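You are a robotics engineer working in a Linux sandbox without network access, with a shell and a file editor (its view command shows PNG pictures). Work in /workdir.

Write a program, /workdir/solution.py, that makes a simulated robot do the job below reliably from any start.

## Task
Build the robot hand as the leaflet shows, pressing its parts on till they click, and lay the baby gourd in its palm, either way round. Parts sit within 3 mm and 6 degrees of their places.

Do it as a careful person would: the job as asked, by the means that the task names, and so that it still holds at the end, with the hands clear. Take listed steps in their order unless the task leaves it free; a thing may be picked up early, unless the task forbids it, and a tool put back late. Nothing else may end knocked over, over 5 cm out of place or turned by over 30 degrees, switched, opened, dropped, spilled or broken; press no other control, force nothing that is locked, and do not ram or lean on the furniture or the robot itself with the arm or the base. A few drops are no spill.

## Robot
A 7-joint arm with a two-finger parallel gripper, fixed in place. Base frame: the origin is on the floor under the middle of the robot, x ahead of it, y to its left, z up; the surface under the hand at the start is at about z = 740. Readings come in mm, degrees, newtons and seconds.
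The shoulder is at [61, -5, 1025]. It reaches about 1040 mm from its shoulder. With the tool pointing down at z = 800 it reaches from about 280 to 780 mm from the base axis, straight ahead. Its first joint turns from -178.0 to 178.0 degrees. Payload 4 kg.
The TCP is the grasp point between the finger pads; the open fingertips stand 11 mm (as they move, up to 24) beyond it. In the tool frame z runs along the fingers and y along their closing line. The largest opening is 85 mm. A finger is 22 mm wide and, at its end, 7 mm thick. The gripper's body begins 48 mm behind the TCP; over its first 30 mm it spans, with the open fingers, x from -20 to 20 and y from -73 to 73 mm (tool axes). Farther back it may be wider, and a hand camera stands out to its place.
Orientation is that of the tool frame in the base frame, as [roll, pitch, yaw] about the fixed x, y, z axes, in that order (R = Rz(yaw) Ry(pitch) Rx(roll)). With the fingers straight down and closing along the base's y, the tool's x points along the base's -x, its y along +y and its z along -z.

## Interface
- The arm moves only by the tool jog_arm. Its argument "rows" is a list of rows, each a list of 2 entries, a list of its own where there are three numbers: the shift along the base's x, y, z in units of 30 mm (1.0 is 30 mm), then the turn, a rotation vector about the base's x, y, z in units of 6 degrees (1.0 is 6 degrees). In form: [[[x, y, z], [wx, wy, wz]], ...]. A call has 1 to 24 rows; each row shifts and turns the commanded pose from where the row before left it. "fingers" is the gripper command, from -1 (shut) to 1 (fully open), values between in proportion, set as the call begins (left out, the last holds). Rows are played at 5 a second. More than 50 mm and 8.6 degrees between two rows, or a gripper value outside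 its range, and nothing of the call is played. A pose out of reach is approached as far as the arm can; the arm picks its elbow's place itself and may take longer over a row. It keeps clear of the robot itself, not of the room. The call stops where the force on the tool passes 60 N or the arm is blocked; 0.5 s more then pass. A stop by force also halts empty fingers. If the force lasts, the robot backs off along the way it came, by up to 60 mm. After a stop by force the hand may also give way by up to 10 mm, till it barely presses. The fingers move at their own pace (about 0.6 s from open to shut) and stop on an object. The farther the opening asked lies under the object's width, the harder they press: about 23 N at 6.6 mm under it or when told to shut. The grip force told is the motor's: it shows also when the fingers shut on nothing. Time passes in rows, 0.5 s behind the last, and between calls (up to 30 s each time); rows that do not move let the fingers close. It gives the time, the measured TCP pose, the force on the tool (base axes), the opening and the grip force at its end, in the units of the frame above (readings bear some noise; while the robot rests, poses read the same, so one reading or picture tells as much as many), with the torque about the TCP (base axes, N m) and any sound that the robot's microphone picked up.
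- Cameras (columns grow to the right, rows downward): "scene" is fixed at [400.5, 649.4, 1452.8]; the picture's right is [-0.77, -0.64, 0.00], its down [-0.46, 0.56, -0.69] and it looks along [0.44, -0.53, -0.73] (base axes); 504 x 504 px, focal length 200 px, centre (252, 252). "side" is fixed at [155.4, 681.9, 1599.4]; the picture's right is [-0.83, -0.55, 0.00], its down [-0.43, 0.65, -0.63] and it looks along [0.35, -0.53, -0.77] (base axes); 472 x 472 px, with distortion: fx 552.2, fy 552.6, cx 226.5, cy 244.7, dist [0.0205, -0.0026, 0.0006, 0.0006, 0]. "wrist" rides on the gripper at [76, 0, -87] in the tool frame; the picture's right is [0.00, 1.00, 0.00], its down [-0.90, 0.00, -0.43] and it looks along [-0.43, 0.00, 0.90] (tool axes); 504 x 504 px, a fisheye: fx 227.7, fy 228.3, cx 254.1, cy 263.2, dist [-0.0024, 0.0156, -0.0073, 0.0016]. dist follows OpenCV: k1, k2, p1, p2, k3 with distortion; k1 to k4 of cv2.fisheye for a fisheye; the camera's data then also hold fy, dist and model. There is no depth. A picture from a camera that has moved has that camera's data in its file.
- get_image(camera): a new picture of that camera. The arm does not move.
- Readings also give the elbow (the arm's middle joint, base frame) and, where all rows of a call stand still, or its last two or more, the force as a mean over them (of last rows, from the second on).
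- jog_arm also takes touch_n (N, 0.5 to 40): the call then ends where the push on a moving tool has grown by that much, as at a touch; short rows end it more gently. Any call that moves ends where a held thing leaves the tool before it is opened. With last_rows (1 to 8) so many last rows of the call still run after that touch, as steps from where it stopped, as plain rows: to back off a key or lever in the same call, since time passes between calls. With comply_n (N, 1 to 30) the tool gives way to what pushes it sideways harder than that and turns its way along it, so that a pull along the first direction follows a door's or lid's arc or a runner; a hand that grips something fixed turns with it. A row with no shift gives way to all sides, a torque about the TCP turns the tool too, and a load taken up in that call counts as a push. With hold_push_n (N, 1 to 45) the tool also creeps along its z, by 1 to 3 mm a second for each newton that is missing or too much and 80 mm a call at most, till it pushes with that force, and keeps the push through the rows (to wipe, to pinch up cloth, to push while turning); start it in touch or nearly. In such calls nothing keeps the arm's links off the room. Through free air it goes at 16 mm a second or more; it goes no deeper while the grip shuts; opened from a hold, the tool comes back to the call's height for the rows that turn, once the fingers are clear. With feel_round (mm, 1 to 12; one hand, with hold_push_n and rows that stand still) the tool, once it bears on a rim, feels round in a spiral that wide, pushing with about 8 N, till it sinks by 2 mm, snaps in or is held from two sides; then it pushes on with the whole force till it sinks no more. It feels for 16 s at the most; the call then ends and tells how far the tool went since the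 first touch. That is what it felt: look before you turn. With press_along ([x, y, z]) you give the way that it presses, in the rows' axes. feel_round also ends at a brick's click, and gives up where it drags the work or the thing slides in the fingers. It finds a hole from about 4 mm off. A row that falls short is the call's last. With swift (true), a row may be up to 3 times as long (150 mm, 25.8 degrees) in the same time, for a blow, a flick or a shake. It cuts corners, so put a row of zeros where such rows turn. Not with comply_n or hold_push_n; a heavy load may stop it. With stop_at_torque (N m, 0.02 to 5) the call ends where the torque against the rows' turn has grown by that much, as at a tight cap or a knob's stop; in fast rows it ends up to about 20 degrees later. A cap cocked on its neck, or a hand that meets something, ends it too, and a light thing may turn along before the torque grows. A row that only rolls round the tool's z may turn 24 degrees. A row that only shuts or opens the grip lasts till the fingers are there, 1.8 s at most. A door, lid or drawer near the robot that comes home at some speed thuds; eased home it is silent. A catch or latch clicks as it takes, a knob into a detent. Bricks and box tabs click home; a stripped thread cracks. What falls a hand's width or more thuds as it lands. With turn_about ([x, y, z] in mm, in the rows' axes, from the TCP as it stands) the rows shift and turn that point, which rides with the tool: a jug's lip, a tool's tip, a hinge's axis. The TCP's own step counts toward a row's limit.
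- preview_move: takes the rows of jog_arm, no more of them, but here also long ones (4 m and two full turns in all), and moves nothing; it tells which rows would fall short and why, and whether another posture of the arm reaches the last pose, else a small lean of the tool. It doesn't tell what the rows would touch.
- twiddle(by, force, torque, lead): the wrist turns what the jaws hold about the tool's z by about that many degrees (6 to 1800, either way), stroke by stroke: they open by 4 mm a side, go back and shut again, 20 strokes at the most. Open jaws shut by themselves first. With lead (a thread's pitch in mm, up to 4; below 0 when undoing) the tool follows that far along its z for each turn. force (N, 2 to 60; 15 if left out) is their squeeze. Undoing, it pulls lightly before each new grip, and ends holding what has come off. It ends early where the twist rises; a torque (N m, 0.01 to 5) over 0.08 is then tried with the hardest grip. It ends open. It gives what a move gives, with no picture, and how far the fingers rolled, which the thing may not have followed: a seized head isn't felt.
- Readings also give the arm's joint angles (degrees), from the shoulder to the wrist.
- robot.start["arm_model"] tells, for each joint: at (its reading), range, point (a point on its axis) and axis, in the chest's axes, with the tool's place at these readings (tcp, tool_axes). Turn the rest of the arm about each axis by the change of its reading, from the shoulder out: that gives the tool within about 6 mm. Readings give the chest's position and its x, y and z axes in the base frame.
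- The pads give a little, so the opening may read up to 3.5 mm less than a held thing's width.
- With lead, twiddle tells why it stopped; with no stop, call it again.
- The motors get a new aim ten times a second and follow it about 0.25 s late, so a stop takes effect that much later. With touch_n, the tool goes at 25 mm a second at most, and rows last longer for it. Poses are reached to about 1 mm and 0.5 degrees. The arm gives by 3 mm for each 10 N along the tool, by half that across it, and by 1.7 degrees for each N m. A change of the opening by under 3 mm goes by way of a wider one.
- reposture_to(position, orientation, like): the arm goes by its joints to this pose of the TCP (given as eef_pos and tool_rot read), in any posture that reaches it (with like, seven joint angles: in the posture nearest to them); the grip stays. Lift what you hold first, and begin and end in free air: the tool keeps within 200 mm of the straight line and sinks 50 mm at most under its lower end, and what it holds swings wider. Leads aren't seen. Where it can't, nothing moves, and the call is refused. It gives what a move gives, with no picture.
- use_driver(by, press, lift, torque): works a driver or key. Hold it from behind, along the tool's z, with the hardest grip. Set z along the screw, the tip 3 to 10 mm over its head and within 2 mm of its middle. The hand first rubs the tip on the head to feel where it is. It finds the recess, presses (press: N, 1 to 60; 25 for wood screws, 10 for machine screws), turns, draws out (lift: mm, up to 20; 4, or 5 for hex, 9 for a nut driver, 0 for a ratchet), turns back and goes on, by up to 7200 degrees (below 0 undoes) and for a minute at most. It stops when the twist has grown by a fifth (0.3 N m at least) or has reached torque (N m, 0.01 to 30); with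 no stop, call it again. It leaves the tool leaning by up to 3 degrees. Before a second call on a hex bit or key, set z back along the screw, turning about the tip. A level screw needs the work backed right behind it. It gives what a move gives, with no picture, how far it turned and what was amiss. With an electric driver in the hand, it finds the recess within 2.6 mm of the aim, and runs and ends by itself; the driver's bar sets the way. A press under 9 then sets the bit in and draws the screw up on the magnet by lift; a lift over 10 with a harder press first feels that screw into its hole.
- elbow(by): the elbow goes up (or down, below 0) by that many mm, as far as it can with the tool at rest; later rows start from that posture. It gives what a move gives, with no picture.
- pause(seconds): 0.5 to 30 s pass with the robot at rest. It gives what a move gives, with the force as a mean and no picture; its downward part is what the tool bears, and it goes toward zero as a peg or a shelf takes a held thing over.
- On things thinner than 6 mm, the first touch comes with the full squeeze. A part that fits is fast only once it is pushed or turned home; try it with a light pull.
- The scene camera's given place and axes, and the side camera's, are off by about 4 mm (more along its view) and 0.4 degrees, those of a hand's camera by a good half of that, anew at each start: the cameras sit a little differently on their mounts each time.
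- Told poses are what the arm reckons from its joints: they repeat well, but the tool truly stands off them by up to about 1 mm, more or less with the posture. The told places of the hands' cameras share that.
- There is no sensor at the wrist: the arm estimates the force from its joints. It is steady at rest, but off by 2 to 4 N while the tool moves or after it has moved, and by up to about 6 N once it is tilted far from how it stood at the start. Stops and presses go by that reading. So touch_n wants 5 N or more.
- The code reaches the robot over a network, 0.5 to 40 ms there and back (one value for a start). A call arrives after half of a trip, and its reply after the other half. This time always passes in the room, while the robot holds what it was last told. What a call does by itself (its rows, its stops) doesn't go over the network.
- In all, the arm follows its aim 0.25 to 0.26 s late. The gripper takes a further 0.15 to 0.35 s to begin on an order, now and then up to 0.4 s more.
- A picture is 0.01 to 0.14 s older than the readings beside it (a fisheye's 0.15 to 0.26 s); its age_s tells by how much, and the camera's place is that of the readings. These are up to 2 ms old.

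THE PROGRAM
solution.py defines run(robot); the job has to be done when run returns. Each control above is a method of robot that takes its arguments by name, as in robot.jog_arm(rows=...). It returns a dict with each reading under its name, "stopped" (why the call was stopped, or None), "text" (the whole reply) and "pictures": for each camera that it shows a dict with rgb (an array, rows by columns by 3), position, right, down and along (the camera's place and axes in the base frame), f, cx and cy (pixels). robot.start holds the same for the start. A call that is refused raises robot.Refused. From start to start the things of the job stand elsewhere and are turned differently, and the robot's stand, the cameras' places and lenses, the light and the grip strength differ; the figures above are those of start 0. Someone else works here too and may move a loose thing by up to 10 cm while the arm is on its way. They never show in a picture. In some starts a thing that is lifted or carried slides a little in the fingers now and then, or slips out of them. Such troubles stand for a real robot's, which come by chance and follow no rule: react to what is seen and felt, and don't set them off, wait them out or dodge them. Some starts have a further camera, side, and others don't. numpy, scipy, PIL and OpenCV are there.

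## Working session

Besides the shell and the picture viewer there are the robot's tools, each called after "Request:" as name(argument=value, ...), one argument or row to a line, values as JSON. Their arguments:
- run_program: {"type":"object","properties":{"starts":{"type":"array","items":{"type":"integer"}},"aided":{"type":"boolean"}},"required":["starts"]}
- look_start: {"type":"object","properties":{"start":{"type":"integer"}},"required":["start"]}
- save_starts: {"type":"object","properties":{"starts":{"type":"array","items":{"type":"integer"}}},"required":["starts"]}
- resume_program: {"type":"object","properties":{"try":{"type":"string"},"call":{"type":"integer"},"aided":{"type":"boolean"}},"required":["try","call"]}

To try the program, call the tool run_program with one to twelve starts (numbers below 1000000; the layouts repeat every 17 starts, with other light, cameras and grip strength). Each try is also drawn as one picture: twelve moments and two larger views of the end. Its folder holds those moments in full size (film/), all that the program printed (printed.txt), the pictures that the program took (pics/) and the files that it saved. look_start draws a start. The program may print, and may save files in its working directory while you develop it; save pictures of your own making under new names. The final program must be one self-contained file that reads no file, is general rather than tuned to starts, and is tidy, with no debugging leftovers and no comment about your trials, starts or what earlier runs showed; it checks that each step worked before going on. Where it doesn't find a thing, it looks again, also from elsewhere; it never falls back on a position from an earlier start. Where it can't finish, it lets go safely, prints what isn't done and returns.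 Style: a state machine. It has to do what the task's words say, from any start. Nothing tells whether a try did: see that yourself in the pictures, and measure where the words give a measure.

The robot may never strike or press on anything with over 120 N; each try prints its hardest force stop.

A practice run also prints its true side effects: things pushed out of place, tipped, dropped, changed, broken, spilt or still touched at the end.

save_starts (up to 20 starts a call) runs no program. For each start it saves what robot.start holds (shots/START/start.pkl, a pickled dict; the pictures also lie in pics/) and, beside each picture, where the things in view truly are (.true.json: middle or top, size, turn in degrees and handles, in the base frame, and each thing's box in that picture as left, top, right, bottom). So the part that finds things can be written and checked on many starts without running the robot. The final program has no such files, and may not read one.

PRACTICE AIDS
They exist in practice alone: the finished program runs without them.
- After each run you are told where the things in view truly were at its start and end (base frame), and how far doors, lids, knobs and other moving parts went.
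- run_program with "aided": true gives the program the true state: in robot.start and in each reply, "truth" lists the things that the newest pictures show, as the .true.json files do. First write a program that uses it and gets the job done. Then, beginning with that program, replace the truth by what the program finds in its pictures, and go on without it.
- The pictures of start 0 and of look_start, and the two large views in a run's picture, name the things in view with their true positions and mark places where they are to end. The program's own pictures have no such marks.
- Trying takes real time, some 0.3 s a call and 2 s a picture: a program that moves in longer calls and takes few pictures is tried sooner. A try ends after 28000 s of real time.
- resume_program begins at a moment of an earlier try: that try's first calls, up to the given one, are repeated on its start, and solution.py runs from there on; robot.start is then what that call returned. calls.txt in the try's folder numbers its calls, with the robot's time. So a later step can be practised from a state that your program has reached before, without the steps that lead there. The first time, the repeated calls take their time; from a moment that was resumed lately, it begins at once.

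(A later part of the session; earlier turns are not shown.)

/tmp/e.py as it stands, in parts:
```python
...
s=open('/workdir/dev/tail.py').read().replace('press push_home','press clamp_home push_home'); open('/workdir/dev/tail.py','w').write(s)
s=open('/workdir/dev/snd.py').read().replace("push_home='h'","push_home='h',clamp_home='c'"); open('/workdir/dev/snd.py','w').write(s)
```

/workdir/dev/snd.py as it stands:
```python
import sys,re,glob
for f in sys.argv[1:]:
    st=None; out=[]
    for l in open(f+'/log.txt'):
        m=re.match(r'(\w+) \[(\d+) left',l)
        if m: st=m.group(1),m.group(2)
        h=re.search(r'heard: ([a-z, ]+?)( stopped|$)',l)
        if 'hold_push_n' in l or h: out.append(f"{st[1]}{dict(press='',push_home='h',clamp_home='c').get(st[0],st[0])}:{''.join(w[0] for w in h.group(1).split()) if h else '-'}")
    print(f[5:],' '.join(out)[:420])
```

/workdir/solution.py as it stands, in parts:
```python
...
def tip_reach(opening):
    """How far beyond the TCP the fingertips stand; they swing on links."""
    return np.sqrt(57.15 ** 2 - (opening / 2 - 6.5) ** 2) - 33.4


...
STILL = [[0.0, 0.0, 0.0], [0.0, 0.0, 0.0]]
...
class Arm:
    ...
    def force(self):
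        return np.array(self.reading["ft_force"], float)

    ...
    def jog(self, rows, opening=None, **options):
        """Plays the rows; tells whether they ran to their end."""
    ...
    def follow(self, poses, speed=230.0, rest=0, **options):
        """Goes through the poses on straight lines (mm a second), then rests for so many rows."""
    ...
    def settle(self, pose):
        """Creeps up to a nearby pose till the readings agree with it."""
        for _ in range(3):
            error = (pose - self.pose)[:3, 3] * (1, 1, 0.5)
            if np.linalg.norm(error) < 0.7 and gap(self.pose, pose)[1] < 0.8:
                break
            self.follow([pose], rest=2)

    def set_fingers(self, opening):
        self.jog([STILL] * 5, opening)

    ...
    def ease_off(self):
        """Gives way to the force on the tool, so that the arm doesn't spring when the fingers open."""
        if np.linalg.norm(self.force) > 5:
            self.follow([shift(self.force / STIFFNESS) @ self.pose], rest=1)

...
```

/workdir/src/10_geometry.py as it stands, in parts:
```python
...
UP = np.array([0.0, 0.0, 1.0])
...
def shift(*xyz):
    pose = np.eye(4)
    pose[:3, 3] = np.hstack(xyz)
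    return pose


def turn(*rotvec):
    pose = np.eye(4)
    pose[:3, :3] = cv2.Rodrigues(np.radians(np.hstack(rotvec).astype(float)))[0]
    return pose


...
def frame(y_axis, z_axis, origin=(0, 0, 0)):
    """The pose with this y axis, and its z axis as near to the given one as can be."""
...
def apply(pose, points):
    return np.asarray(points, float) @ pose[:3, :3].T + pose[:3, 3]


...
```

```bash
cd /workdir && python3 dev/snd.py runs/026_*; for s in 2 27; do awk '/^(press|clamp_home|push_home) \[[123] left/{s=1;print;next} /^[a-z]/{s=0} s' runs/026_start$s/log.txt | sed 's/ J \[.*\]//' | cut -c1-170; done
```

```text
026_start15 6:s 5:s 4:s 3h:s 2c:p 2h:s 1firm_up:sp 1c:p 1c:s 0firm_up:s
026_start2 6:s 5:s 4:s 3c:s 2c:p 2h:s 1firm_up:sp 1c:p 1c:s 0firm_up:s
026_start24 6:s 5:s 4:s 3h:s 2c:p 2h:s 1firm_up:s 1c:p 1c:ps 0firm_up:s 0firm_up:spp 0firm_up:s
026_start25 6:s
026_start27 6:s 5:s 4:s 3c:p 3c:ss 2c:ps 1firm_up:sp 1c:p 1c:s 0firm_up:s
026_start5 6:s 5:s 4:s 3c:s 2c:p 2c:s 1firm_up:sp 1c:p 1c:s 0firm_up:s
press [3 left] t=236.8 real=220 cpu=22
      #149 5 {'touch_n': 9} 238.5 [489.4, 72.0, 853.9] [-179.8, 0.1, -179.6] F [-1.3, 1.7, -1.4] w 30.0
      #150 6  240.2 [490.0, 72.5, 846.3] [-179.8, 0.2, 179.9] F [0.4, 0.8, -0.9] w 30.0
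clamp_home [3 left] t=240.2 real=223 cpu=22
      #151 5 {'fingers': -0.11} 242.1 [490.1, 72.4, 846.4] [180.0, 0.0, 179.9] F [-0.4, 0.2, 0.7] w 37.8
      #152 6 {'touch_n': 9} 243.8 [489.6, 71.9, 830.4] [180.0, 0.0, 179.9] F [-0.5, 0.1, 1.3] w 37.8
      #153 5 {'fingers': -1.0} 245.9 [489.6, 72.0, 830.5] [179.9, 0.0, 179.9] F [-0.5, 0.4, 1.5] w 30.0
      #154 6  247.6 [489.6, 72.1, 830.5] [180.0, 0.0, 179.9] F [-4.1, -1.3, 15.8] w 30.0
      #155 3  248.7 [489.6, 72.1, 830.4] [-179.9, 0.1, -180.0] F [-5.5, -1.1, 20.2] w 30.0
      #156 3  249.8 [490.0, 72.1, 829.3] [-179.9, 0.2, -179.9] F [-6.9, -1.4, 21.6] w 30.0 heard: snap
      #157 2  250.7 [490.0, 72.1, 829.3] [-179.9, 0.3, -179.9] F [-0.4, -0.7, 4.2] w 30.0
      #158 5 {'fingers': -0.01} 253.1 [490.0, 72.1, 829.3] [-179.9, 0.3, -179.9] F [-2.3, -1.0, -0.2] w 42.1
      #159 7  255.0 [488.3, 71.9, 886.5] [-179.9, 0.3, -179.9] F [-1.3, 1.0, 0.1] w 42.1
push_home [3 left] t=255.0 real=235 cpu=22
press [2 left] t=282.9 real=258 cpu=23
      #175 5 {'touch_n': 9} 284.5 [489.3, 72.4, 879.5] [179.9, -0.3, 0.0] F [-0.4, 0.1, 0.1] w 30.0
      #176 6  286.2 [489.2, 71.8, 872.0] [179.9, -0.3, 0.0] F [-0.1, 0.9, 0.2] w 30.0
clamp_home [2 left] t=286.2 real=261 cpu=23
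      #177 5 {'fingers': -0.11} 288.1 [489.1, 71.9, 871.9] [179.9, -0.3, 0.0] F [0.3, 1.0, 0.7] w 37.8
      #178 6 {'touch_n': 9} 289.9 [489.0, 71.5, 855.1] [179.9, -0.3, 0.0] F [-1.6, 0.3, -0.1] w 37.8
      #179 5 {'fingers': -1.0} 291.8 [489.0, 71.7, 855.2] [-180.0, -0.3, 0.0] F [-0.6, 0.8, -0.4] w 30.0 heard: pop
      #180 6  293.5 [489.1, 71.8, 855.2] [179.9, -0.3, 0.0] F [-4.3, -0.7, 13.5] w 30.0
      #181 3  294.6 [489.3, 71.8, 855.1] [179.9, -0.4, 0.0] F [-5.4, -0.6, 17.8] w 30.0
      #182 3  295.7 [489.5, 71.8, 855.0] [180.0, -0.5, 0.0] F [-6.4, -0.2, 21.9] w 30.0
      #183 2  296.6 [489.3, 71.8, 855.1] [180.0, -0.6, 0.0] F [-0.3, 0.8, 5.1] w 30.0
      #184 5 {'fingers': -0.01} 298.9 [489.1, 71.8, 855.1] [-180.0, -0.7, 0.0] F [-1.0, 0.7, 0.9] w 42.1
      #185 7  300.8 [488.4, 71.7, 911.7] [-180.0, 0.1, 0.0] F [-0.3, 0.3, 0.6] w 42.1
push_home [2 left] t=300.8 real=274 cpu=23
      #186 5 {'fingers': -1.0} 302.7 [488.3, 71.7, 911.6] [-180.0, 0.2, 0.0] F [-0.5, 0.3, 0.6] w 0.0
      #187 3  303.8 [491.8, 72.1, 901.2] [180.0, -0.5, 0.0] F [-0.9, -0.7, 0.5] w 0.0
      #188 3 {'hold_push_n': 14} 305.7 [492.6, 72.2, 895.6] [-179.9, -0.2, 0.1] F [-0.8, 0.5, 1.6] w 0.0 heard: snap stopped in row 3: it sank and bears again, or is held
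      #189 3  306.8 [488.8, 71.7, 911.8] [-179.9, -0.2, 0.1] F [-1.1, 0.4, 0.8] w 0.0
press [1 left] t=426.3 real=384 cpu=28
      #259 5 {'touch_n': 9} 428.0 [494.3, 71.7, 902.8] [179.7, -0.3, -0.1] F [-1.4, 1.3, -0.9] w 30.0
      #260 6  429.7 [494.1, 72.4, 894.9] [-179.6, -0.3, -0.1] F [-0.2, 1.0, -0.3] w 30.0
clamp_home [1 left] t=429.7 real=388 cpu=28
      #261 5 {'fingers': -0.11} 431.4 [494.1, 72.4, 894.9] [-179.6, -0.3, 0.4] F [0.3, 0.0, -0.5] w 37.8
      #262 6 {'touch_n': 9} 433.1 [493.9, 72.2, 877.6] [-179.9, 0.1, -0.1] F [-0.4, 1.1, -0.9] w 37.8
      #263 5 {'fingers': -1.0} 435.0 [494.0, 72.2, 877.8] [-179.9, 0.0, -0.1] F [-0.5, 1.1, 0.0] w 30.0
      #264 6  436.7 [494.2, 72.2, 877.7] [-179.9, 0.1, -0.1] F [-4.0, 0.1, 13.3] w 30.0
      #265 3  437.8 [494.7, 72.2, 877.1] [-179.9, 0.0, -0.1] F [-5.7, 0.0, 16.2] w 30.0 heard: pop
      #266 3  438.9 [494.9, 72.1, 877.1] [-179.8, -0.1, 0.0] F [-4.4, 0.5, 19.0] w 30.0
      #267 2  439.8 [494.5, 72.1, 877.4] [-179.9, -0.3, -0.1] F [0.1, -0.3, 5.4] w 30.0 heard: snap
      #268 5 {'fingers': -0.01} 442.2 [494.5, 72.1, 877.5] [-179.9, -0.3, -0.1] F [-0.1, 0.6, -0.7] w 42.1
      #269 7  444.1 [493.5, 71.7, 933.6] [179.8, 0.0, -0.1] F [-0.6, 0.4, 0.1] w 42.1
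push_home [1 left] t=444.1 real=403 cpu=28
press [3 left] t=240.2 real=237 cpu=22
      #142 5 {'touch_n': 9} 241.8 [534.3, -32.5, 854.7] [179.9, 0.0, 1.6] F [-1.1, -0.9, 1.4] w 30.0
      #143 6  243.5 [534.8, -32.6, 847.4] [179.9, 0.0, 1.1] F [0.3, -1.5, 0.2] w 30.0
clamp_home [3 left] t=243.5 real=241 cpu=22
      #144 5 {'fingers': -0.11} 245.4 [534.2, -33.0, 847.3] [-179.9, 0.1, 1.1] F [-1.4, -1.1, 0.0] w 38.4
      #145 6 {'touch_n': 9} 247.1 [535.2, -32.9, 830.6] [-179.9, 0.1, 1.6] F [-1.3, 1.0, 0.3] w 38.4
      #146 3  248.2 [534.5, -32.0, 830.4] [179.9, -0.1, 1.2] F [-1.7, -0.2, 1.0] w 38.4
      #147 5 {'fingers': -1.0} 250.7 [534.4, -32.4, 830.3] [179.8, 0.0, 1.2] F [-1.7, -1.8, 0.9] w 30.0 heard: pop
      #148 6  252.4 [534.9, -32.7, 829.1] [179.8, -0.3, 1.1] F [-4.1, -2.5, 13.8] w 30.0 heard: snap, snap
      #149 2  253.3 [534.8, -32.7, 829.1] [179.8, -0.3, 1.2] F [1.3, -2.1, 2.3] w 30.0
      #150 5 {'fingers': -0.01} 255.2 [533.2, -32.8, 827.7] [179.9, -0.2, 1.2] F [-1.5, 0.7, 0.3] w 42.3
      #151 7  257.1 [533.5, -32.3, 887.5] [179.9, -0.2, 1.2] F [-0.5, 0.0, 0.1] w 42.3
push_home [3 left] t=257.1 real=251 cpu=22
press [2 left] t=303.0 real=292 cpu=24
      #183 5 {'touch_n': 9} 304.7 [534.7, -32.6, 880.0] [-180.0, -0.1, 1.3] F [-1.7, -1.2, -0.3] w 30.0
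      #184 6  306.4 [533.9, -32.3, 871.6] [-180.0, 0.0, 1.3] F [0.7, -0.9, 1.3] w 30.0
clamp_home [2 left] t=306.4 real=295 cpu=24
      #185 5 {'fingers': -0.11} 308.3 [533.9, -32.3, 871.6] [-180.0, 0.0, 1.3] F [-0.3, -0.6, 1.2] w 38.4
      #186 6 {'touch_n': 9} 310.0 [533.5, -32.6, 855.1] [-180.0, 0.0, 1.3] F [-1.5, -0.4, 0.0] w 38.4
      #187 5 {'fingers': -1.0} 311.9 [533.5, -32.8, 855.3] [-180.0, 0.0, 1.7] F [-0.4, -0.2, 0.2] w 30.0
      #188 6  313.6 [533.6, -32.7, 855.2] [179.9, -0.1, 1.6] F [-3.9, 0.0, 13.0] w 30.0
      #189 3  314.7 [533.9, -32.6, 853.6] [179.9, -0.2, 1.8] F [-3.7, -0.1, 14.8] w 30.0 heard: pop, snap
      #190 2  315.6 [533.8, -32.6, 853.6] [179.9, -0.3, 1.8] F [0.5, -0.7, 4.0] w 30.0
      #191 5 {'fingers': -0.01} 317.5 [532.5, -32.4, 851.6] [179.6, 0.1, 1.8] F [-1.2, -0.1, 0.5] w 42.3
      #192 7  319.4 [532.5, -32.1, 911.2] [179.6, 0.1, 1.8] F [-0.4, 0.0, -0.6] w 42.3
push_home [2 left] t=319.4 real=307 cpu=24
press [1 left] t=438.1 real=417 cpu=29
      #261 5 {'touch_n': 9} 439.9 [538.9, -32.5, 903.1] [-179.7, -0.2, 1.5] F [0.0, -1.8, 0.7] w 30.0
      #262 6  441.6 [538.2, -32.7, 895.6] [179.9, -0.4, 1.5] F [-1.4, -0.2, 1.3] w 30.0
clamp_home [1 left] t=441.6 real=421 cpu=29
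      #263 5 {'fingers': -0.11} 443.7 [538.2, -32.7, 895.6] [179.9, -0.4, 1.5] F [-1.1, -0.3, 1.8] w 38.4
      #264 6 {'touch_n': 9} 445.4 [539.5, -32.3, 878.0] [-179.9, 0.4, 1.5] F [-2.1, 0.4, 2.1] w 38.4
      #265 3  446.5 [538.4, -32.9, 878.2] [180.0, -0.4, 1.5] F [-1.3, 1.5, 1.3] w 38.4
      #266 5 {'fingers': -1.0} 448.4 [538.4, -32.8, 878.2] [180.0, -0.4, 1.0] F [-1.6, 1.6, 1.3] w 30.0
      #267 6  450.1 [538.9, -32.9, 877.8] [179.9, -0.5, 1.0] F [-4.7, 1.1, 13.1] w 30.0 heard: pop
      #268 3  451.2 [539.0, -32.8, 877.5] [179.9, -0.7, 1.0] F [-5.0, 0.9, 17.5] w 30.0 heard: snap
      #269 2  452.1 [538.7, -32.8, 877.7] [179.9, -0.7, 1.0] F [-1.0, 0.6, 4.0] w 30.0
      #270 5 {'fingers': -0.01} 454.0 [537.7, -32.5, 875.6] [180.0, 0.0, 1.0] F [-1.1, -0.6, 0.4] w 42.3
      #271 7  455.9 [537.1, -32.2, 934.8] [180.0, 0.0, 1.0] F [-2.4, 0.7, 0.4] w 42.3
push_home [1 left] t=455.9 real=435 cpu=29
```

```bash
cd /workdir && for r in runs/01[46789]_* runs/02[1-4]_*; do echo "== $r"; head -c 2300 $r/printed.txt | cut -c1-130; done
```

```text
== runs/014_start0
[('hand stand', 0), ('palm pad', 0), ('baby gourd', 23), ('iver board', 0), ('palm cover', 0), ('nger motor', 0), ('lower link', 0
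== runs/016_start23
388.9 [440.1, 122.6, 845.3] [-1.0, -0.1, 0.3] 30.0 []
389.8 [440.2, 122.3, 843.7] [-3.5, 0.3, 13.1] 30.0 ['heard: snap, pop']
390.9 [440.1, 122.3, 843.7] [-3.2, 0.1, 12.0] 30.0 []
392.0 [440.1, 122.3, 843.7] [-2.6, 0.5, 9.7] 30.0 []
393.1 [440.1, 122.3, 843.7] [-1.7, 0.8, 5.6] 30.0 []
394.2 [440.1, 122.3, 843.8] [-1.0, 1.2, 3.3] 30.0 []
395.3 [440.0, 122.3, 845.3] [-1.2, 2.2, -0.2] 30.0 []
396.4 [440.4, 122.5, 846.0] [-0.4, 1.8, -1.5] 30.0 []
397.5 [440.1, 122.2, 847.5] [0.6, -0.3, -1.1] 30.0 []
398.6 [440.2, 122.2, 849.5] [0.4, 0.3, -2.3] 30.0 []
399.7 [439.9, 122.7, 850.8] [0.2, 1.6, -1.8] 30.0 []
== runs/017_start23
[440.1, 122.5, 846.8] [179.9, -0.4, -0.2] [-1.3, 0.7, 0.1] [-0.19, 0.03, -0.02]
[440.3, 122.2, 845.5] [179.9, -0.4, -0.2] [-0.5, 0.8, 0.3] [-0.19, 0.06, -0.01]
[440.3, 122.2, 845.6] [179.9, -0.4, -0.2] [-0.5, 0.8, 0.2] [-0.19, 0.04, -0.04]
[440.3, 122.2, 845.5] [179.9, -0.4, -0.2] [-0.5, 0.9, 0.2] [-0.17, 0.05, -0.04]
[440.1, 122.4, 845.0] [179.8, -0.5, -0.2] [0.6, -1.6, 1.9] [-0.18, 0.01, -0.06]
[440.2, 122.4, 845.2] [179.8, -0.5, -0.2] [-0.5, 0.1, 3.2] [-0.22, 0.03, -0.07]
[440.2, 122.4, 845.2] [179.8, -0.5, -0.2] [-0.6, 0.1, 3.0] [-0.22, 0.01, -0.05]
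[439.9, 122.4, 843.9] [179.9, -0.4, -0.2] [-0.7, 0.3, 2.2] [-0.16, 0.0, -0.05] heard: snap, pop
[439.9, 122.4, 843.9] [179.9, -0.4, -0.2] [-0.7, 0.4, 2.0] [-0.17, 0.0, -0.06]
[439.9, 122.4, 843.9] [179.9, -0.4, -0.2] [-1.1, 0.0, 4.7] [-0.15, 0.01, -0.07]
[439.9, 122.4, 843.9] [179.9, -0.4, -0.2] [-1.0, 0.0, 4.8] [-0.15, 0.04, -0.07]
[440.0, 122.4, 843.9] [179.9, -0.5, -0.2] [-1.7, -0.4, 6.9] [-0.12, 0.03, -0.06]
[440.0, 122.4, 843.9] [179.9, -0.5, -0.2] [-1.9, -0.2, 6.7] [-0.15, 0.0, -0.07]
[440.0, 122.4, 843.9] [179.9, -0.5, -0.2] [-2.5, -0.7, 8.9] [-0.09, 0.03, -0.07]
[440.1, 122.4, 843.9] [179.9, -0.5, -0.2] [-2.2, -0.5, 8.9] [-0.13, 0.06, -0.07]
[440.1, 122.4, 843.8] [179.9, -0.5, -0.2] [-2.8, -0.5, 11.5] [-0.17, 0.06, -0.08]
== runs/018_start23
press 392.1 [440.0, 122.5, 844.0] [-2.1, -0.7, 12.4] 30.0 heard: snap, pop
Traceback (most recent call last):
  File "solution.py", line 13, in run
    to(839,1,'press'); to(844); fg(42); to(885); fg(0); to(860,2,'top',x=-2.4,touch_n=8)
                       ~~^^^^^
  File "solution.py", line 9, in to
    def to(z,step=5,tag='',**k): return dz(z-R[1]['eef_pos'][2],step,tag,**k)
                                        ~~^^^^^^^^^^^^^^^^^^^^^^^^^^^^^^^^^^^
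  File "solution.py", line 8, in dz
    n=int(np.ceil(abs(d)/step)); return go(tag,rows=[[[x/n/30,y/n/30,d/n/30],[0,0,0]]]*n+[S,S],**k)
                                                       ~^~
ZeroDivisionError: division by zero
== runs/019_start23
press 392.1 [440.0, 122.5, 844.0] [-2.1, -0.7, 12.4] 30.0 heard: snap, pop
top 402.1 [438.3, 123.1, 872.8] [-1.4, -0.2, 0.5] 0.0 stopped in row 10: the force on the tool changed by as much 
more 403.4 [438.4, 123.2, 872.8] [-3.9, -0.3, 8.4] 0.0
more 404.7 [438.6, 123.3, 872.7] [-5.5, -1.1, 16.7] 0.0
more 406.0 [438.8, 123.3, 872.7] [-7.7, -1.8, 25.5] 0.0
more 407.3 [438.5, 123.4, 872.7] [-9.7, -2.6, 34.1] 0.0
lift 418.4 [441.3, 122.9, 865.0] [-0.2, 0.3, -0.8] 30.0
low 420.1 [441.2, 122.6, 845.6] [-1.3, 0.2, -1.4] 30.0
via link 421.6 [441.3, 122.7, 844.7] [-1.5, -0.3, 1.8] 30.0
via link 423.1 [441.2, 122.4, 843.6] [-1.8, -0.3, 4.8] 30.0
via link 424.6 [441.2, 122.4, 843.6] [-2.5, -0.5, 9.6] 30.0
via link 426.1 [441.3, 122.4, 843.5] [-4.3, -1.1, 16.3] 30.0
via link 427.6 [441.3, 122.4, 843.4] [-5.2, -1.2, 20.6] 30.0
deep 432.6 [441.1, 122.9, 823.3] [-0.6, -0.5, -0.3] 44.1
 434.5 [440.6, 122.2, 823.9] [-1.3, -3.1, 0.9] 30.0 heard: snap
push motor 436.4 [440.7, 122.2, 823.9] [-4.8, -3.3, 11.5] 30.0
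lift motor 439.1 [441.6, 122.9, 835.5] [-0.4, 0.7, -0.2] 30.0 heard: pop
motor 442.3 [441.1, 122.4, 824.7] [-1.7, -0.1, 0.3] 30.0
motor 443.6 [440.8, 122.1, 823.8] [-2.7, -0.2, 2.5] 30.0 heard: snap
motor 444.9 [440.8, 122.1, 823.8] [-4.7, -0.9, 6.9] 30.0
motor 446.2 [440.8, 122.1, 823.8] [-5.9, -1.3, 11.6] 30.0
== runs/021_start23
BRISK11 391.5 [440.5, 122.1, 843.7] [-3.9, -0.5, 13.4] 30.0 heard: snap
 396.1 [440.5, 122.1, 843.6] [-1.2, 1.1, 0.0] 30.0 heard: pop
  pull 3.4
  stack True
 429.4 [442.7, 77.4, 815.7] [-0.8, -0.1, 2.1] 30.0 stopped in row 5: the force on the tool passed its limit at 
 438.1 [444.5, 116.0, 858.7] [-0.7, 2.1, -1.0] 62.0 stopped in row 4: the force on the tool passed its limit at 
 439.4 [445.9, 115.2, 859.7] [-1.2, 0.9, 2.0] 48.0 stopped in row 4: the force on the tool passed its limit at 
 453.6 [436.6, 77.5, 855.9] [-0.4, -0.2, 0.2] 39.4 stopped in row 3: the held thing left the tool; the commande
JAB25 470.3 [440.5, 122.5, 840.8] [0.3, 1.1, -0.4] 30.0
  pull -0.4
  stack False
HOLD30 492.1 [439.9, 122.0, 842.4] [0.9, -0.4, 0.2] 30.0
  pull 0.3
  stack False
LIGHT 516.8 [440.3, 122.2, 838.6] [0.0, 0.9, 2.0] 30.0
  pull -1.3
  stack True
 568.3 [443.4, 114.8, 860.4] [-2.8, -2.9, 8.5] 41.3 stopped in row 4: the force on the tool passed its limit at 
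 569.5 [444.6, 118.1, 857.5] [-1.9, -3.9, 9.3] 48.4 stopped in row 4: the force on the tool passed its limit at 
 571.6 [444.7, 115.8, 867.4] [-6.7, -8.3, 29.3] 17.6 heard: pop
 583.8 [435.9, 75.2, 850.1] [-1.0, 1.9, 0.4] 40.2 stopped in row 3: the held thing left the tool; the commande
JAB16 604.9 [440.3, 121.7, 840.3] [-0.3, 0.0, -0.6] 0.0
  pull -0.9
 617.0 [440.3, 86.9, 845.9] [-5.2, -1.0, 20.4] 0.0 heard: pop
  stack True
 641.9 [440.3, 75.4, 846.7] [-4.4, -3.0, 9.7] 8.6 stopped in row 2: the force on the tool passed its limit at 
 644.2 [440.4, 75.6, 847.2] [0.6, -0.4, 2.5] 40.2 heard: snap
 651.0 [442.3, 123.5, 838.2] [-7.3, 0.1, 37.3] 43.7 heard: pop
 652.9 [443.6, 120.4, 812.5] [-1.4, -2.4, 17.7] 62.8 heard: snap
 661.4 [443.1, 120.1, 804.5] [0.0, -2.7, 10.6] 76.0 heard: snap
LIGHT2 699.7 [440.7, 122.2, 842.6] [-0.7, 1.9, 8.9] 28.5
  pull -0.5
  stack True
 740.9 [441.3, 75.7, 846.8] [-4.3, -2.2, 6.9] 10.5 stopped in row 2: the force on the tool passed its limit at 
 751.5 [443.4, 122.9, 818.3] [-5.1, -9.0, 30.2] 54.2 heard: pop
 760.2 [443.7, 124.1, 809.3] [-0.7, -6.3, 16.6] 74.1 heard: snap
 776.9 [442.4, 74.7, 823.9] [-4.0, -1.2, 12.7] 65.5 stopped in row 4: the held thing left the tool; the commande
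 784.3 [441.2, 72.4, 841.8] [-0.3, -7.3, 10.5] 14.4 stopped in row 3: the held thing left the tool; the 
== runs/022_start23
at 389.5 [440.1, 122.4, 849.8] [-1.2, 0.9, -0.1] 30.0
JAB25 390.8 [441.2, 122.1, 841.3] [2.6, 0.3, 0.1] 30.0 heard: snap, pop
up 392.1 [440.9, 122.1, 842.2] [4.0, -0.2, -1.4] 30.0
up 393.4 [440.5, 122.6, 844.8] [0.3, -0.4, -0.5] 30.0
up 394.7 [440.2, 122.5, 846.1] [-0.2, 0.0, -0.7] 30.0
up 396.0 [440.4, 122.6, 847.7] [-0.3, 0.4, -1.2] 30.0
up 397.3 [440.5, 122.3, 849.3] [-0.7, -0.1, -1.4] 30.0
up 398.6 [440.0, 122.5, 850.9] [-1.0, 0.3, -1.5] 30.0
up 399.9 [440.0, 122.4, 852.5] [-0.4, 0.9, -1.5] 30.0
up 401.2 [440.1, 122.2, 854.1] [-0.8, 0.5, -1.1] 30.0
up 402.5 [439.7, 122.5, 855.6] [-0.7, 0.6, -1.2] 30.0
up 403.8 [440.4, 122.7, 857.4] [-1.6, -0.3, -1.6] 30.0
up 405.1 [440.2, 122.6, 859.2] [-1.3, 0.3, -2.2] 30.0
up 406.4 [440.1, 122.6, 860.8] [-0.6, 0.1, -1.3] 30.0
== runs/023_start23
 398.3 [440.3, 75.3, 821.3] [-1.1, -3.5, 0.9] 39.8 heard: pop
 409.9 [442.9, 121.3, 813.3] [-0.7, 0.2, 14.2] 42.9 heard: snap
probe [0.  0.  0.7] [18.1, 18.3] - [0. 0. 0.]
probe [0.  0.5 0. ] [3.1, 1.5, 1.4, -0.8, -0.9, -0.5, -2.1, -3.0, -4.3] - [0.  0.1 0. ]
probe [0.5 0.  0. ] [-2.3, -2.3, -3.9, -3.6, -3.5, -6.2, -6.0, -7.4, -7.5] - [0.1 0.  0. ]
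 449.2 [442.7, 122.1, 815.7] [-0.6, 0.1, -0.7] 40.2 heard: pop
probe [0.  0.  0.7] [1.0, -1.9, -5.2, -5.6, -0.5] POP [0.2 0.  3.9]
 472.3 [537.2, 100.0, 819.7] [-1.0, 0.2, 8.2] 24.2 heard: snap
probe [0.  0.5 0. ] [1.1, 1.3, -1.4, -1.6, -2.4, -2.5, -3.6, -4.9, -5.4] - [0.  0.1 0. ]
probe [0.5 0.  0. ] [-0.2, -0.4, -2.5, -3.2, -5.2, -5.1, -6.3, -6.3, -6.4] - [0.1 0.  0. ]
== runs/024_start23
probe [0.  0.  0.5] [1.2, -2.3, -2.8, -0.1] POP [0.3 0.1 1.8]
 419.6 [441.8, 122.2, 819.6] [-2.6, -0.5, 9.5] 30.0 heard: snap
probe [0.  0.  0.5] [0.2, -2.8, -3.1, -5.9, -6.3, -0.5] POP [0.1 0.1 3.2]
 430.3 [441.8, 122.0, 819.8] [-2.6, -0.3, 10.2] 30.0 heard: snap
probe [0.  0.7 0. ] [0.6, -1.5, -2.7, -4.2, -5.8, -6.1, -7.8, -7.8, -10.1] - [0.  0.1 0. ]
probe [0.7 0.  0. ] [-1.9, -1.8, -4.3, -6.4, -6.0, -7.8, -8.1, -9.1, -10.5] - [ 0.3  0.  -0.1]
probe [-0.7  0.   0. ] [-1.3, 1.0, 0.9, 2.4, 3.3, 4.2, 7.1, 7.7, 9.5] - [-0.3  0.   0. ]
BRISK11 501.9 [440.7, 122.2, 843.9] [-0.8, -2.5, 12.5] 30.0 heard: snap, pop
open 506.0 [440.8, 122.1, 843.9] [-0.9, -0.3, -0.3] 42.1
away 507.7 [440.0, 122.5, 880.0] [-1.1, 0.5, -0.7] 42.1
```

```bash
cd /workdir && for s in 2; do awk '/^(firm_up) /{s=1;print;next} /^[a-z]/{s=0} s' runs/026_start$s/log.txt | sed 's/ J \[.*\]//' | cut -c7-150 | grep -E "firm_up|fingers': -1.0|heard|^#[0-9]+ 5  "; done; for s in 15 24; do awk '/^(clamp_home|push_home) \[[3] left/{s=1;print;next} /^[a-z]/{s=0} s' runs/026_start$s/log.txt | sed 's/ J \[.*\]//' | cut -c7-150; done
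```

```text
#201 5 {'fingers': -1.0} 324.5 [489.1, 72.1, 869.5] [179.9, -0.2, 0.0] F [-0.1, -1.0, 0.1] w 30.0
#202 5  326.0 [489.3, 72.1, 869.5] [179.9, -0.2, 0.1] F [-3.3, -1.2, 12.5] w 30.0
#208 5 {'fingers': -1.0} 337.5 [489.6, 72.2, 843.9] [-179.8, -0.1, 0.1] F [0.3, 0.4, -0.2] w 30.0
#209 5  339.0 [489.7, 72.2, 843.9] [-179.8, -0.2, 0.1] F [-2.7, -0.3, 12.2] w 30.0
#216 5 {'fingers': -1.0} 351.4 [491.4, 72.2, 826.2] [179.8, 0.0, 0.1] F [-2.5, -0.6, 0.6] w 33.5 heard: snap, pop
#217 5  352.9 [491.4, 72.2, 826.0] [179.9, -0.1, 0.1] F [-4.6, -0.2, 12.0] w 33.5
#223 5 {'fingers': -1.0} 366.5 [539.7, 41.7, 824.4] [-179.7, 20.0, -90.2] F [1.6, 0.1, 1.1] w 12.1
#224 5  368.0 [539.7, 41.7, 824.4] [-179.8, 20.0, -90.1] F [-2.4, -0.1, 12.7] w 12.1
#283 5 {'fingers': -1.0} 464.3 [494.3, 71.8, 892.5] [-179.8, 0.0, -0.1] F [-0.2, 0.4, 0.3] w 30.0
#284 5  465.8 [494.5, 72.1, 890.9] [-179.7, 0.0, -0.1] F [-2.5, 0.7, 10.2] w 30.0 heard: snap
home [3 left] t=325.5 real=309 cpu=26
#216 5 {'fingers': -0.11} 327.4 [541.0, -78.8, 847.6] [-179.8, -0.3, 0.0] F [-0.7, 0.5, -0.6] w 37.7
#217 6 {'touch_n': 9} 329.1 [541.4, -78.6, 829.4] [-179.9, 0.1, -0.5] F [-2.4, 1.3, 0.8] w 37.7
#218 3  330.2 [540.9, -79.2, 830.1] [179.6, 0.0, 0.0] F [-2.2, 0.4, 0.3] w 37.7
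#219 5 {'fingers': -1.0} 332.1 [540.9, -78.8, 830.2] [179.7, 0.0, -0.1] F [-2.0, 2.0, -0.1] w 30.0
#220 6  333.8 [540.9, -78.8, 830.2] [179.7, -0.1, -0.1] F [-5.7, 1.9, 13.1] w 30.0
#221 3  334.9 [540.9, -78.8, 830.2] [179.6, -0.1, -0.1] F [-6.5, 2.5, 16.5] w 30.0
#222 3  336.0 [540.9, -78.8, 830.1] [179.6, -0.2, -0.2] F [-7.6, 2.7, 20.3] w 30.0
#223 2  336.9 [540.9, -78.8, 830.1] [179.6, -0.2, -0.2] F [-1.1, 2.2, 5.3] w 30.0
#224 5 {'fingers': -0.01} 339.2 [540.9, -78.7, 830.1] [179.6, -0.2, -0.2] F [-1.0, 1.1, -0.4] w 42.0
#225 7  341.1 [539.4, -78.0, 886.5] [179.6, -0.2, -0.2] F [0.2, -0.4, -0.5] w 42.0
ome [3 left] t=341.1 real=323 cpu=26
#226 5 {'fingers': -1.0} 343.2 [539.6, -78.0, 886.5] [179.5, 0.2, -0.2] F [-1.9, -0.9, -0.9] w 0.0
#227 3  344.3 [537.6, -78.3, 878.2] [179.7, -0.3, -0.2] F [-1.2, 0.0, -1.3] w 0.0
#228 3  345.4 [539.1, -79.2, 877.2] [179.7, -0.3, -0.2] F [-0.6, -0.3, -0.9] w 0.0
#229 3  346.6 [537.8, -78.5, 878.4] [179.7, -0.3, -0.2] F [-1.4, -0.6, -1.2] w 0.0
#230 3 {'hold_push_n': 14} 348.4 [538.3, -78.1, 873.4] [179.6, -0.3, -0.2] F [-2.7, 1.5, 0.0] w 0.0 heard: snap stopped in row 3: it sank and be
#231 2  349.3 [539.9, -78.5, 886.4] [179.5, -0.4, -0.2] F [-1.0, 0.6, -1.5] w 0.0
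home [3 left] t=250.0 real=237 cpu=20
#144 5 {'fingers': -0.11} 252.1 [529.1, 26.8, 848.2] [-179.9, 0.2, -1.9] F [-0.7, -0.3, 0.4] w 38.0
#145 6 {'touch_n': 9} 253.9 [529.1, 27.3, 829.9] [-179.9, 0.2, -1.9] F [-0.7, -1.1, 0.8] w 38.0
#146 5 {'fingers': -1.0} 255.8 [529.1, 26.9, 830.1] [-180.0, 0.2, -1.9] F [-0.4, -2.7, 1.4] w 30.0
#147 6  257.5 [529.1, 26.9, 830.1] [-180.0, 0.1, -1.9] F [-4.1, -2.6, 15.0] w 30.0
#148 3  258.7 [529.1, 26.9, 830.1] [-179.9, 0.1, -1.9] F [-5.2, -2.6, 18.5] w 30.0
#149 3  259.8 [529.1, 26.9, 829.9] [-179.9, 0.0, -1.9] F [-6.6, -2.5, 22.5] w 30.0
#150 2  260.8 [529.1, 26.9, 829.9] [-179.9, -0.1, -1.9] F [0.7, -2.0, 5.1] w 30.0
#151 5 {'fingers': -0.01} 262.5 [528.0, 27.0, 827.7] [179.7, 0.3, -1.9] F [-0.5, -0.4, 0.6] w 42.2
#152 7  264.4 [527.6, 27.4, 887.0] [179.7, 0.3, -1.9] F [-0.9, -1.0, 0.0] w 42.2
ome [3 left] t=264.4 real=251 cpu=20
#153 5 {'fingers': -1.0} 266.6 [527.6, 27.4, 886.9] [179.7, 0.3, -1.9] F [-0.9, -1.2, 0.0] w 0.0
#154 3  267.7 [527.8, 27.6, 877.8] [179.7, 0.3, -1.9] F [-1.3, -0.1, -1.0] w 0.0
#155 3 {'hold_push_n': 14} 269.5 [528.6, 27.8, 873.3] [179.8, -0.1, -1.9] F [-0.9, -0.6, 0.9] w 0.0 heard: snap stopped in row 3: it sank and be
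#156 2  270.5 [527.4, 27.1, 886.9] [179.5, 0.3, -1.9] F [-1.7, -1.3, 0.3] w 0.0
```

```bash
cd /workdir && python3 dev/snd.py runs/020_* | sed -E 's/ (1[0-2,4-9]|20|[2-4,6-8])h?:s\b//g'; for s in 2 15 21 23 24 26 27; do awk '/^(push_home) \[(13|12) left/{s=1;next} /^[a-z]/{s=0} s' runs/020_start$s/log.txt | grep hold_push| sed 's/ J \[.*\]//' | cut -c32-130; done; grep -h "sank" runs/020_start2/calls.txt | head -3; ls runs/020_start2
```

```text
020_start15 20:- 18:- 13h:s 9h:sp 8firm_up:sp 5h:spps 4firm_up:s
020_start2 18:- 13h:s 9h:sp 8firm_up:s 5h:sp 4firm_up:s 4firm_up:p 4firm_up:p 4firm_up:s
020_start21 18:- 13h:s 9h:sp 8firm_up:s 5h:spp 4firm_up:s 4firm_up:s
020_start23 18:- 13h:s 9h:sp 8firm_up:s 5h:spp 4firm_up:s 4firm_up:s
020_start24 18:- 13h:s 9h:sp 8firm_up:s 5h:spp 4firm_up:s 4firm_up:p 4firm_up:s
020_start25
020_start26 18:- 13h:sp 12firm_up:s 9h:sp 8firm_up:sp 5h:s
020_start27 18:- 13h:sp 12firm_up:s 9:sp 8firm_up:s 5:p 5h:sp 4firm_up:s
} 427.4 [487.6, 72.2, 872.8] [-179.7, -0.1, 179.9] F [-0.5, 0.7, 0.8] w 0.0 heard: snap stopped in 
} 461.1 [591.4, 94.3, 872.7] [-179.9, 0.0, -0.1] F [-1.1, 0.7, -0.4] w 0.0 heard: snap stopped in r
} 450.5 [538.4, -78.8, 873.4] [179.8, -0.3, -0.2] F [-2.8, 0.8, 1.9] w 0.0 heard: snap stopped in r
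} 489.1 [643.2, -57.0, 873.4] [180.0, -0.5, 0.0] F [-2.3, -0.2, 1.2] w 0.0 heard: snap stopped in r
} 368.2 [498.9, -71.4, 873.0] [179.7, 0.1, -11.4] F [0.4, 2.6, 1.5] w 0.0 heard: snap stopped in ro
} 408.5 [605.2, -70.5, 872.9] [179.9, -0.2, -11.7] F [0.4, -0.3, -0.4] w 0.0 heard: snap stopped in
} 398.0 [437.9, 122.4, 873.1] [-180.0, -0.4, -0.2] F [-1.2, -0.2, 0.6] w 0.0 heard: snap stopped in
} 447.3 [541.5, 143.3, 873.2] [-179.9, -0.2, 0.2] F [-1.9, -1.3, 0.6] w 0.0 heard: snap stopped in 
} 462.6 [527.5, 27.1, 873.3] [-179.9, -0.4, -2.0] F [-1.7, -1.4, 2.7] w 0.0 heard: snap stopped in 
} 504.4 [632.6, 45.1, 873.2] [179.8, -0.6, -2.3] F [-1.8, -0.3, 1.3] w 0.0 heard: snap stopped in r
} 541.5 [642.3, -77.2, 872.8] [179.7, 0.1, 90.9] F [1.4, 0.3, 7.6] w 0.0 heard: snap, pop
} 461.7 [532.8, -32.0, 872.7] [179.7, 0.0, 1.2] F [-3.1, -2.3, 8.2] w 0.0 heard: snap, pop
} 556.0 [635.9, -8.1, 873.1] [179.9, 0.0, 1.1] F [-2.4, 0.5, 2.4] w 0.0 heard: snap stopped in row 
calls.txt
film
film.png
log.txt
pics
printed.txt
rec.pkl
solution.py
```

```bash
cd /workdir && cat src/10_geometry.py | sed -n 1,75p; cat > dev/exp2.py <<'E'

np.set_printoptions(precision=1,suppress=True)
A=[None]
class _R:
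    def __init__(s,r): s.r=r; s.start=r.start; s.Refused=r.Refused
    def jog_arm(s,**k):
        l=s.r.jog_arm(**k); h=[x[:50] for x in l['text'].split('\n') if 'heard' in x or 'stopped' in x]
        if h: print('   !',l['eef_pos'],l['ft_force'],l['grip_width'],*h)
        return l
    def __getattr__(s,n): return getattr(s.r,n)
def say(t): l=A[0].reading; print(t,l['eef_pos'],l['ft_force'],l['wrist_torque'],l['grip_width'])
def rel(d,w=(0,0,0),n=1,rest=2,**k): return A[0].jog([[list(np.array(d)/30/n),list(np.array(w)/6/n)]]*n+[STILL]*rest,**k)
def begin(robot): A[0]=Arm(_R(robot)); return A[0]
def poke(p,pitch=25,down=0.0,n=10):
    a=A[0]; a.set_fingers(0)
    T=turn(0,-pitch,0)@frame([0,-1,0],-UP); T=shift(np.array(p)-apply(T,(11,0,tip_reach(0))))@T
    a.follow([shift(-25,0,110)@T,shift(-25,0,10)@T,shift(-3,0,0)@T],speed=60,rest=2); a.settle(shift(-3,0,0)@T); say('pre'); k=len(a.sounds); out=[]
    for i in range(n):
        rel((0.6,0,-down*.6)); out.append(a.force[0])
        if len(a.sounds)>k or abs(a.force[0])>10: break
    print('poke',np.array(out))
    for i in range(4):
        if len(a.sounds)>k: break
        rel((0,0,-1)); say('rub')
    a.follow([shift(-25,0,10)@T,shift(-25,0,110)@T],speed=60,rest=2)
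E
cat src/*.py dev/exp2.py > solution.py; cat >> solution.py <<'E'
def run(robot):
    a=begin(robot); T=shift(489.2,72.0,869.5)@frame([0,-1,0],-UP)
    a.follow([shift(0,0,2.6)@T],speed=12,rest=2); say('in')
    for i in range(14):
        rel((0,0,0),(0,0,1)); 
        if abs(a.reading['wrist_torque'][2])>0.15: break
    say(f'twist{i}')
    for i in range(6):
        rel((0,0,-1.5)); say('dn')
        if a.sounds: break
    rel((0,0,-3)); a.ease_off(); a.set_fingers(42); a.follow([shift(0,0,60)@T],speed=70,rest=1)
    poke((479.6,72,808))
E
```

```text
import contextlib
import copy
import itertools
import re
from collections import Counter, namedtuple
from functools import lru_cache

import cv2
import numpy as np
from scipy import ndimage
from scipy.spatial import ConvexHull
from scipy.spatial.transform import Rotation

TABLE_Z = 740.0
PLANK_Z = TABLE_Z + 9.0
UP = np.array([0.0, 0.0, 1.0])


# ---------------------------------------------------------------------------
# Poses (4 x 4 matrices; mm and degrees)
# ---------------------------------------------------------------------------

def unit(v):
    v = np.asarray(v, float)
    return v / (np.linalg.norm(v, axis=-1, keepdims=True) + 1e-12)


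def wrap(angle):
    return (angle + 180.0) % 360.0 - 180.0


def shift(*xyz):
    pose = np.eye(4)
    pose[:3, 3] = np.hstack(xyz)
    return pose


def turn(*rotvec):
    pose = np.eye(4)
    pose[:3, :3] = cv2.Rodrigues(np.radians(np.hstack(rotvec).astype(float)))[0]
    return pose


def yawed(angle):
    return turn(0, 0, angle)


def frame(y_axis, z_axis, origin=(0, 0, 0)):
    """The pose with this y axis, and its z axis as near to the given one as can be."""
    y = unit(y_axis)
    x = unit(np.cross(y, z_axis))
    pose = shift(origin)
    pose[:3, :3] = np.column_stack([x, y, np.cross(x, y)])
    return pose


def inverse(pose):
    result = np.eye(4)
    result[:3, :3] = pose[:3, :3].T
    result[:3, 3] = -pose[:3, 3] @ pose[:3, :3]
    return result


def apply(pose, points):
    return np.asarray(points, float) @ pose[:3, :3].T + pose[:3, 3]


def turn_between(a, b):
    """The rotation vector, in base axes, that takes pose a to pose b."""
    return Rotation.from_matrix(b[:3, :3] @ a[:3, :3].T).as_rotvec(degrees=True)


def nudged(pose, step, pivot):
    """The pose turned by step[3:] about a point, then shifted by step[:3]."""
    return shift(pivot + step[:3]) @ turn(step[3:]) @ shift(-pivot) @ pose
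```

Request:
resume_program(
  try="026_start2",
  call=175,
)

```text
start 2: the program ran to its end; ended at 320 s after 25 calls; force stops 0; side effects: none; picture: runs/027_start2/film.png
truly, at the start (base frame, mm): robot hand stand middle [518.0, 50.0, 772.0], turned -90.0 degrees; palm pad middle [424.0, -326.0, 759.0], turned -148.0 degrees; baby gourd middle [383.0, -155.0, 763.0], turned -102.0 degrees; driver board middle [540.0, -139.0, 757.0], turned -115.0 degrees; palm cover middle [679.0, -208.0, 751.0], turned 131.0 degrees; finger motor middle [442.0, 511.0, 756.0], turned 172.0 degrees; finger lower link middle [572.0, 523.0, 756.0], turned 17.0 degrees; finger upper link middle [800.0, 250.0, 755.0], turned 7.0 degrees; finger tip middle [736.0, 325.0, 756.0], turned 17.0 degrees; finger motor middle [384.0, 26.0, 756.0], turned 97.0 degrees; finger lower link middle [541.0, 264.0, 765.0], turned -77.0 degrees; finger upper link middle [343.0, 370.0, 755.0], turned 46.0 degrees; finger tip middle [645.0, 115.0, 756.0], turned 73.0 degrees; finger motor middle [360.0, 222.0, 756.0], turned -163.0 degrees; finger lower link middle [442.0, 444.0, 765.0], turned 91.0 degrees; finger upper link middle [444.0, 328.0, 764.0], turned -62.0 degrees
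truly, at the end (base frame, mm): robot hand stand middle [518.0, 50.0, 772.0], turned -90.0 degrees; palm pad middle [424.0, -326.0, 759.0], turned -148.0 degrees; baby gourd middle [383.0, -155.0, 763.0], turned -102.0 degrees; driver board middle [540.0, 50.0, 779.0], turned -90.0 degrees; palm cover middle [540.0, 50.0, 797.0], turned -90.0 degrees; finger motor middle [442.0, 511.0, 756.0], turned 172.0 degrees; finger lower link middle [572.0, 523.0, 756.0], turned 17.0 degrees; finger upper link middle [800.0, 250.0, 755.0], turned 7.0 degrees; finger tip middle [736.0, 325.0, 756.0], turned 17.0 degrees; finger motor middle [384.0, 26.0, 756.0], turned 97.0 degrees; finger lower link middle [541.0, 264.0, 765.0], turned -77.0 degrees; finger upper link middle [343.0, 370.0, 755.0], turned 46.0 degrees; finger tip middle [645.0, 115.0, 756.0], turned 73.0 degrees; finger motor middle [360.0, 222.0, 756.0], turned -163.0 degrees; finger lower link middle [442.0, 444.0, 765.0], turned 91.0 degrees; finger upper link middle [444.0, 328.0, 764.0], turned -62.0 degrees
in [489.3, 72.1, 871.9] [0.4, 1.1, -0.5] [0.03, -0.25, 0.02] 30.0
twist4 [489.5, 72.2, 872.0] [-0.4, 0.0, -0.7] [-0.03, -0.21, -0.43] 30.0
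   ! [489.2, 71.9, 871.7] [-0.2, -0.2, 0.9] 30.0 heard: pop
dn [489.2, 71.9, 871.7] [-0.2, -0.2, 0.9] [0.17, -0.14, -0.17] 30.0
   ! [489.5, 72.0, 869.9] [-1.0, 0.5, 5.9] 30.0 heard: snap
pre [456.8, 71.6, 824.2] [-0.8, 0.2, 0.6] [0.12, -0.09, -0.24] 0.0
poke [-1.  -1.3 -1.3 -1.1 -1.2 -3.5 -3.8 -4.2 -6.6 -6.7]
   ! [459.9, 71.7, 824.0] [-7.3, 1.2, 4.4] 0.0 heard: snap
rub [459.9, 71.7, 824.0] [-7.3, 1.2, 4.4] [0.12, -0.22, -0.08] 0.0
```

```bash
cd /workdir && cat src/*.py dev/exp2.py > solution.py; cat >> solution.py <<'E'
def run(robot):
    a=begin(robot); T=shift(489.2,72.0,869.5)@frame([0,-1,0],-UP)
    a.follow([shift(0,0,3)@T],speed=12,rest=2); say('in'); a.set_fingers(42); a.follow([shift(0,0,50)@T],speed=70,rest=1); a.set_fingers(0)
    P=shift(492.5,72,895.2)@frame([0,-1,0],-UP)
    a.settle(shift(0,0,22)@P); say('over')
    rel((0,0,-30)); say('jab'); rel((0,0,40),n=3)
E
```

```text
(no output)
```

Request:
resume_program(
  try="026_start2",
  call=175,
)

```text
start 2: the program ran to its end; ended at 295 s after 7 calls; force stops 0; side effects: none; picture: runs/028_start2/film.png
truly, at the start (base frame, mm): robot hand stand middle [518.0, 50.0, 772.0], turned -90.0 degrees; palm pad middle [424.0, -326.0, 759.0], turned -148.0 degrees; baby gourd middle [383.0, -155.0, 763.0], turned -102.0 degrees; driver board middle [540.0, -139.0, 757.0], turned -115.0 degrees; palm cover middle [679.0, -208.0, 751.0], turned 131.0 degrees; finger motor middle [442.0, 511.0, 756.0], turned 172.0 degrees; finger lower link middle [572.0, 523.0, 756.0], turned 17.0 degrees; finger upper link middle [800.0, 250.0, 755.0], turned 7.0 degrees; finger tip middle [736.0, 325.0, 756.0], turned 17.0 degrees; finger motor middle [384.0, 26.0, 756.0],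 turned 97.0 degrees; finger lower link middle [541.0, 264.0, 765.0], turned -77.0 degrees; finger upper link middle [343.0, 370.0, 755.0], turned 46.0 degrees; finger tip middle [645.0, 115.0, 756.0], turned 73.0 degrees; finger motor middle [360.0, 222.0, 756.0], turned -163.0 degrees; finger lower link middle [442.0, 444.0, 765.0], turned 91.0 degrees; finger upper link middle [444.0, 328.0, 764.0], turned -62.0 degrees
truly, at the end (base frame, mm): robot hand stand middle [518.0, 50.0, 772.0], turned -90.0 degrees; palm pad middle [424.0, -326.0, 759.0], turned -148.0 degrees; baby gourd middle [383.0, -155.0, 763.0], turned -102.0 degrees; palm cover middle [540.0, 50.0, 797.0], turned -90.0 degrees; finger motor middle [442.0, 511.0, 756.0], turned 172.0 degrees; finger lower link middle [572.0, 523.0, 756.0], turned 17.0 degrees; finger upper link middle [800.0, 250.0, 755.0], turned 7.0 degrees; finger tip middle [736.0, 325.0, 756.0], turned 17.0 degrees; finger motor middle [384.0, 26.0, 756.0], turned 97.0 degrees; finger lower link middle [541.0, 264.0, 765.0], turned -77.0 degrees; finger upper link middle [343.0, 370.0, 755.0], turned 46.0 degrees; finger tip middle [645.0, 115.0, 756.0], turned 73.0 degrees; finger motor middle [360.0, 222.0, 756.0], turned -163.0 degrees; finger lower link middle [442.0, 444.0, 765.0], turned 91.0 degrees; finger upper link middle [444.0, 328.0, 764.0], turned -62.0 degrees; finger tip middle [357.0, 438.0, 756.0], turned -43.0 degrees
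in [489.3, 71.9, 872.8] [0.6, 1.5, 0.3] [-0.12, -0.29, 0.09] 30.0
over [492.8, 72.3, 917.4] [-0.6, -1.1, 0.4] [0.2, -0.1, -0.02] 0.0
   ! [494.4, 72.4, 895.4] [-1.0, 0.4, 15.8] 0.0 heard: snap, pop, pop
jab [494.4, 72.4, 895.4] [-1.0, 0.4, 15.8] [-0.09, -0.07, 0.27] 0.0
   ! [491.9, 71.9, 927.7] [-0.5, 0.7, 0.5] 0.0 heard: snap
```

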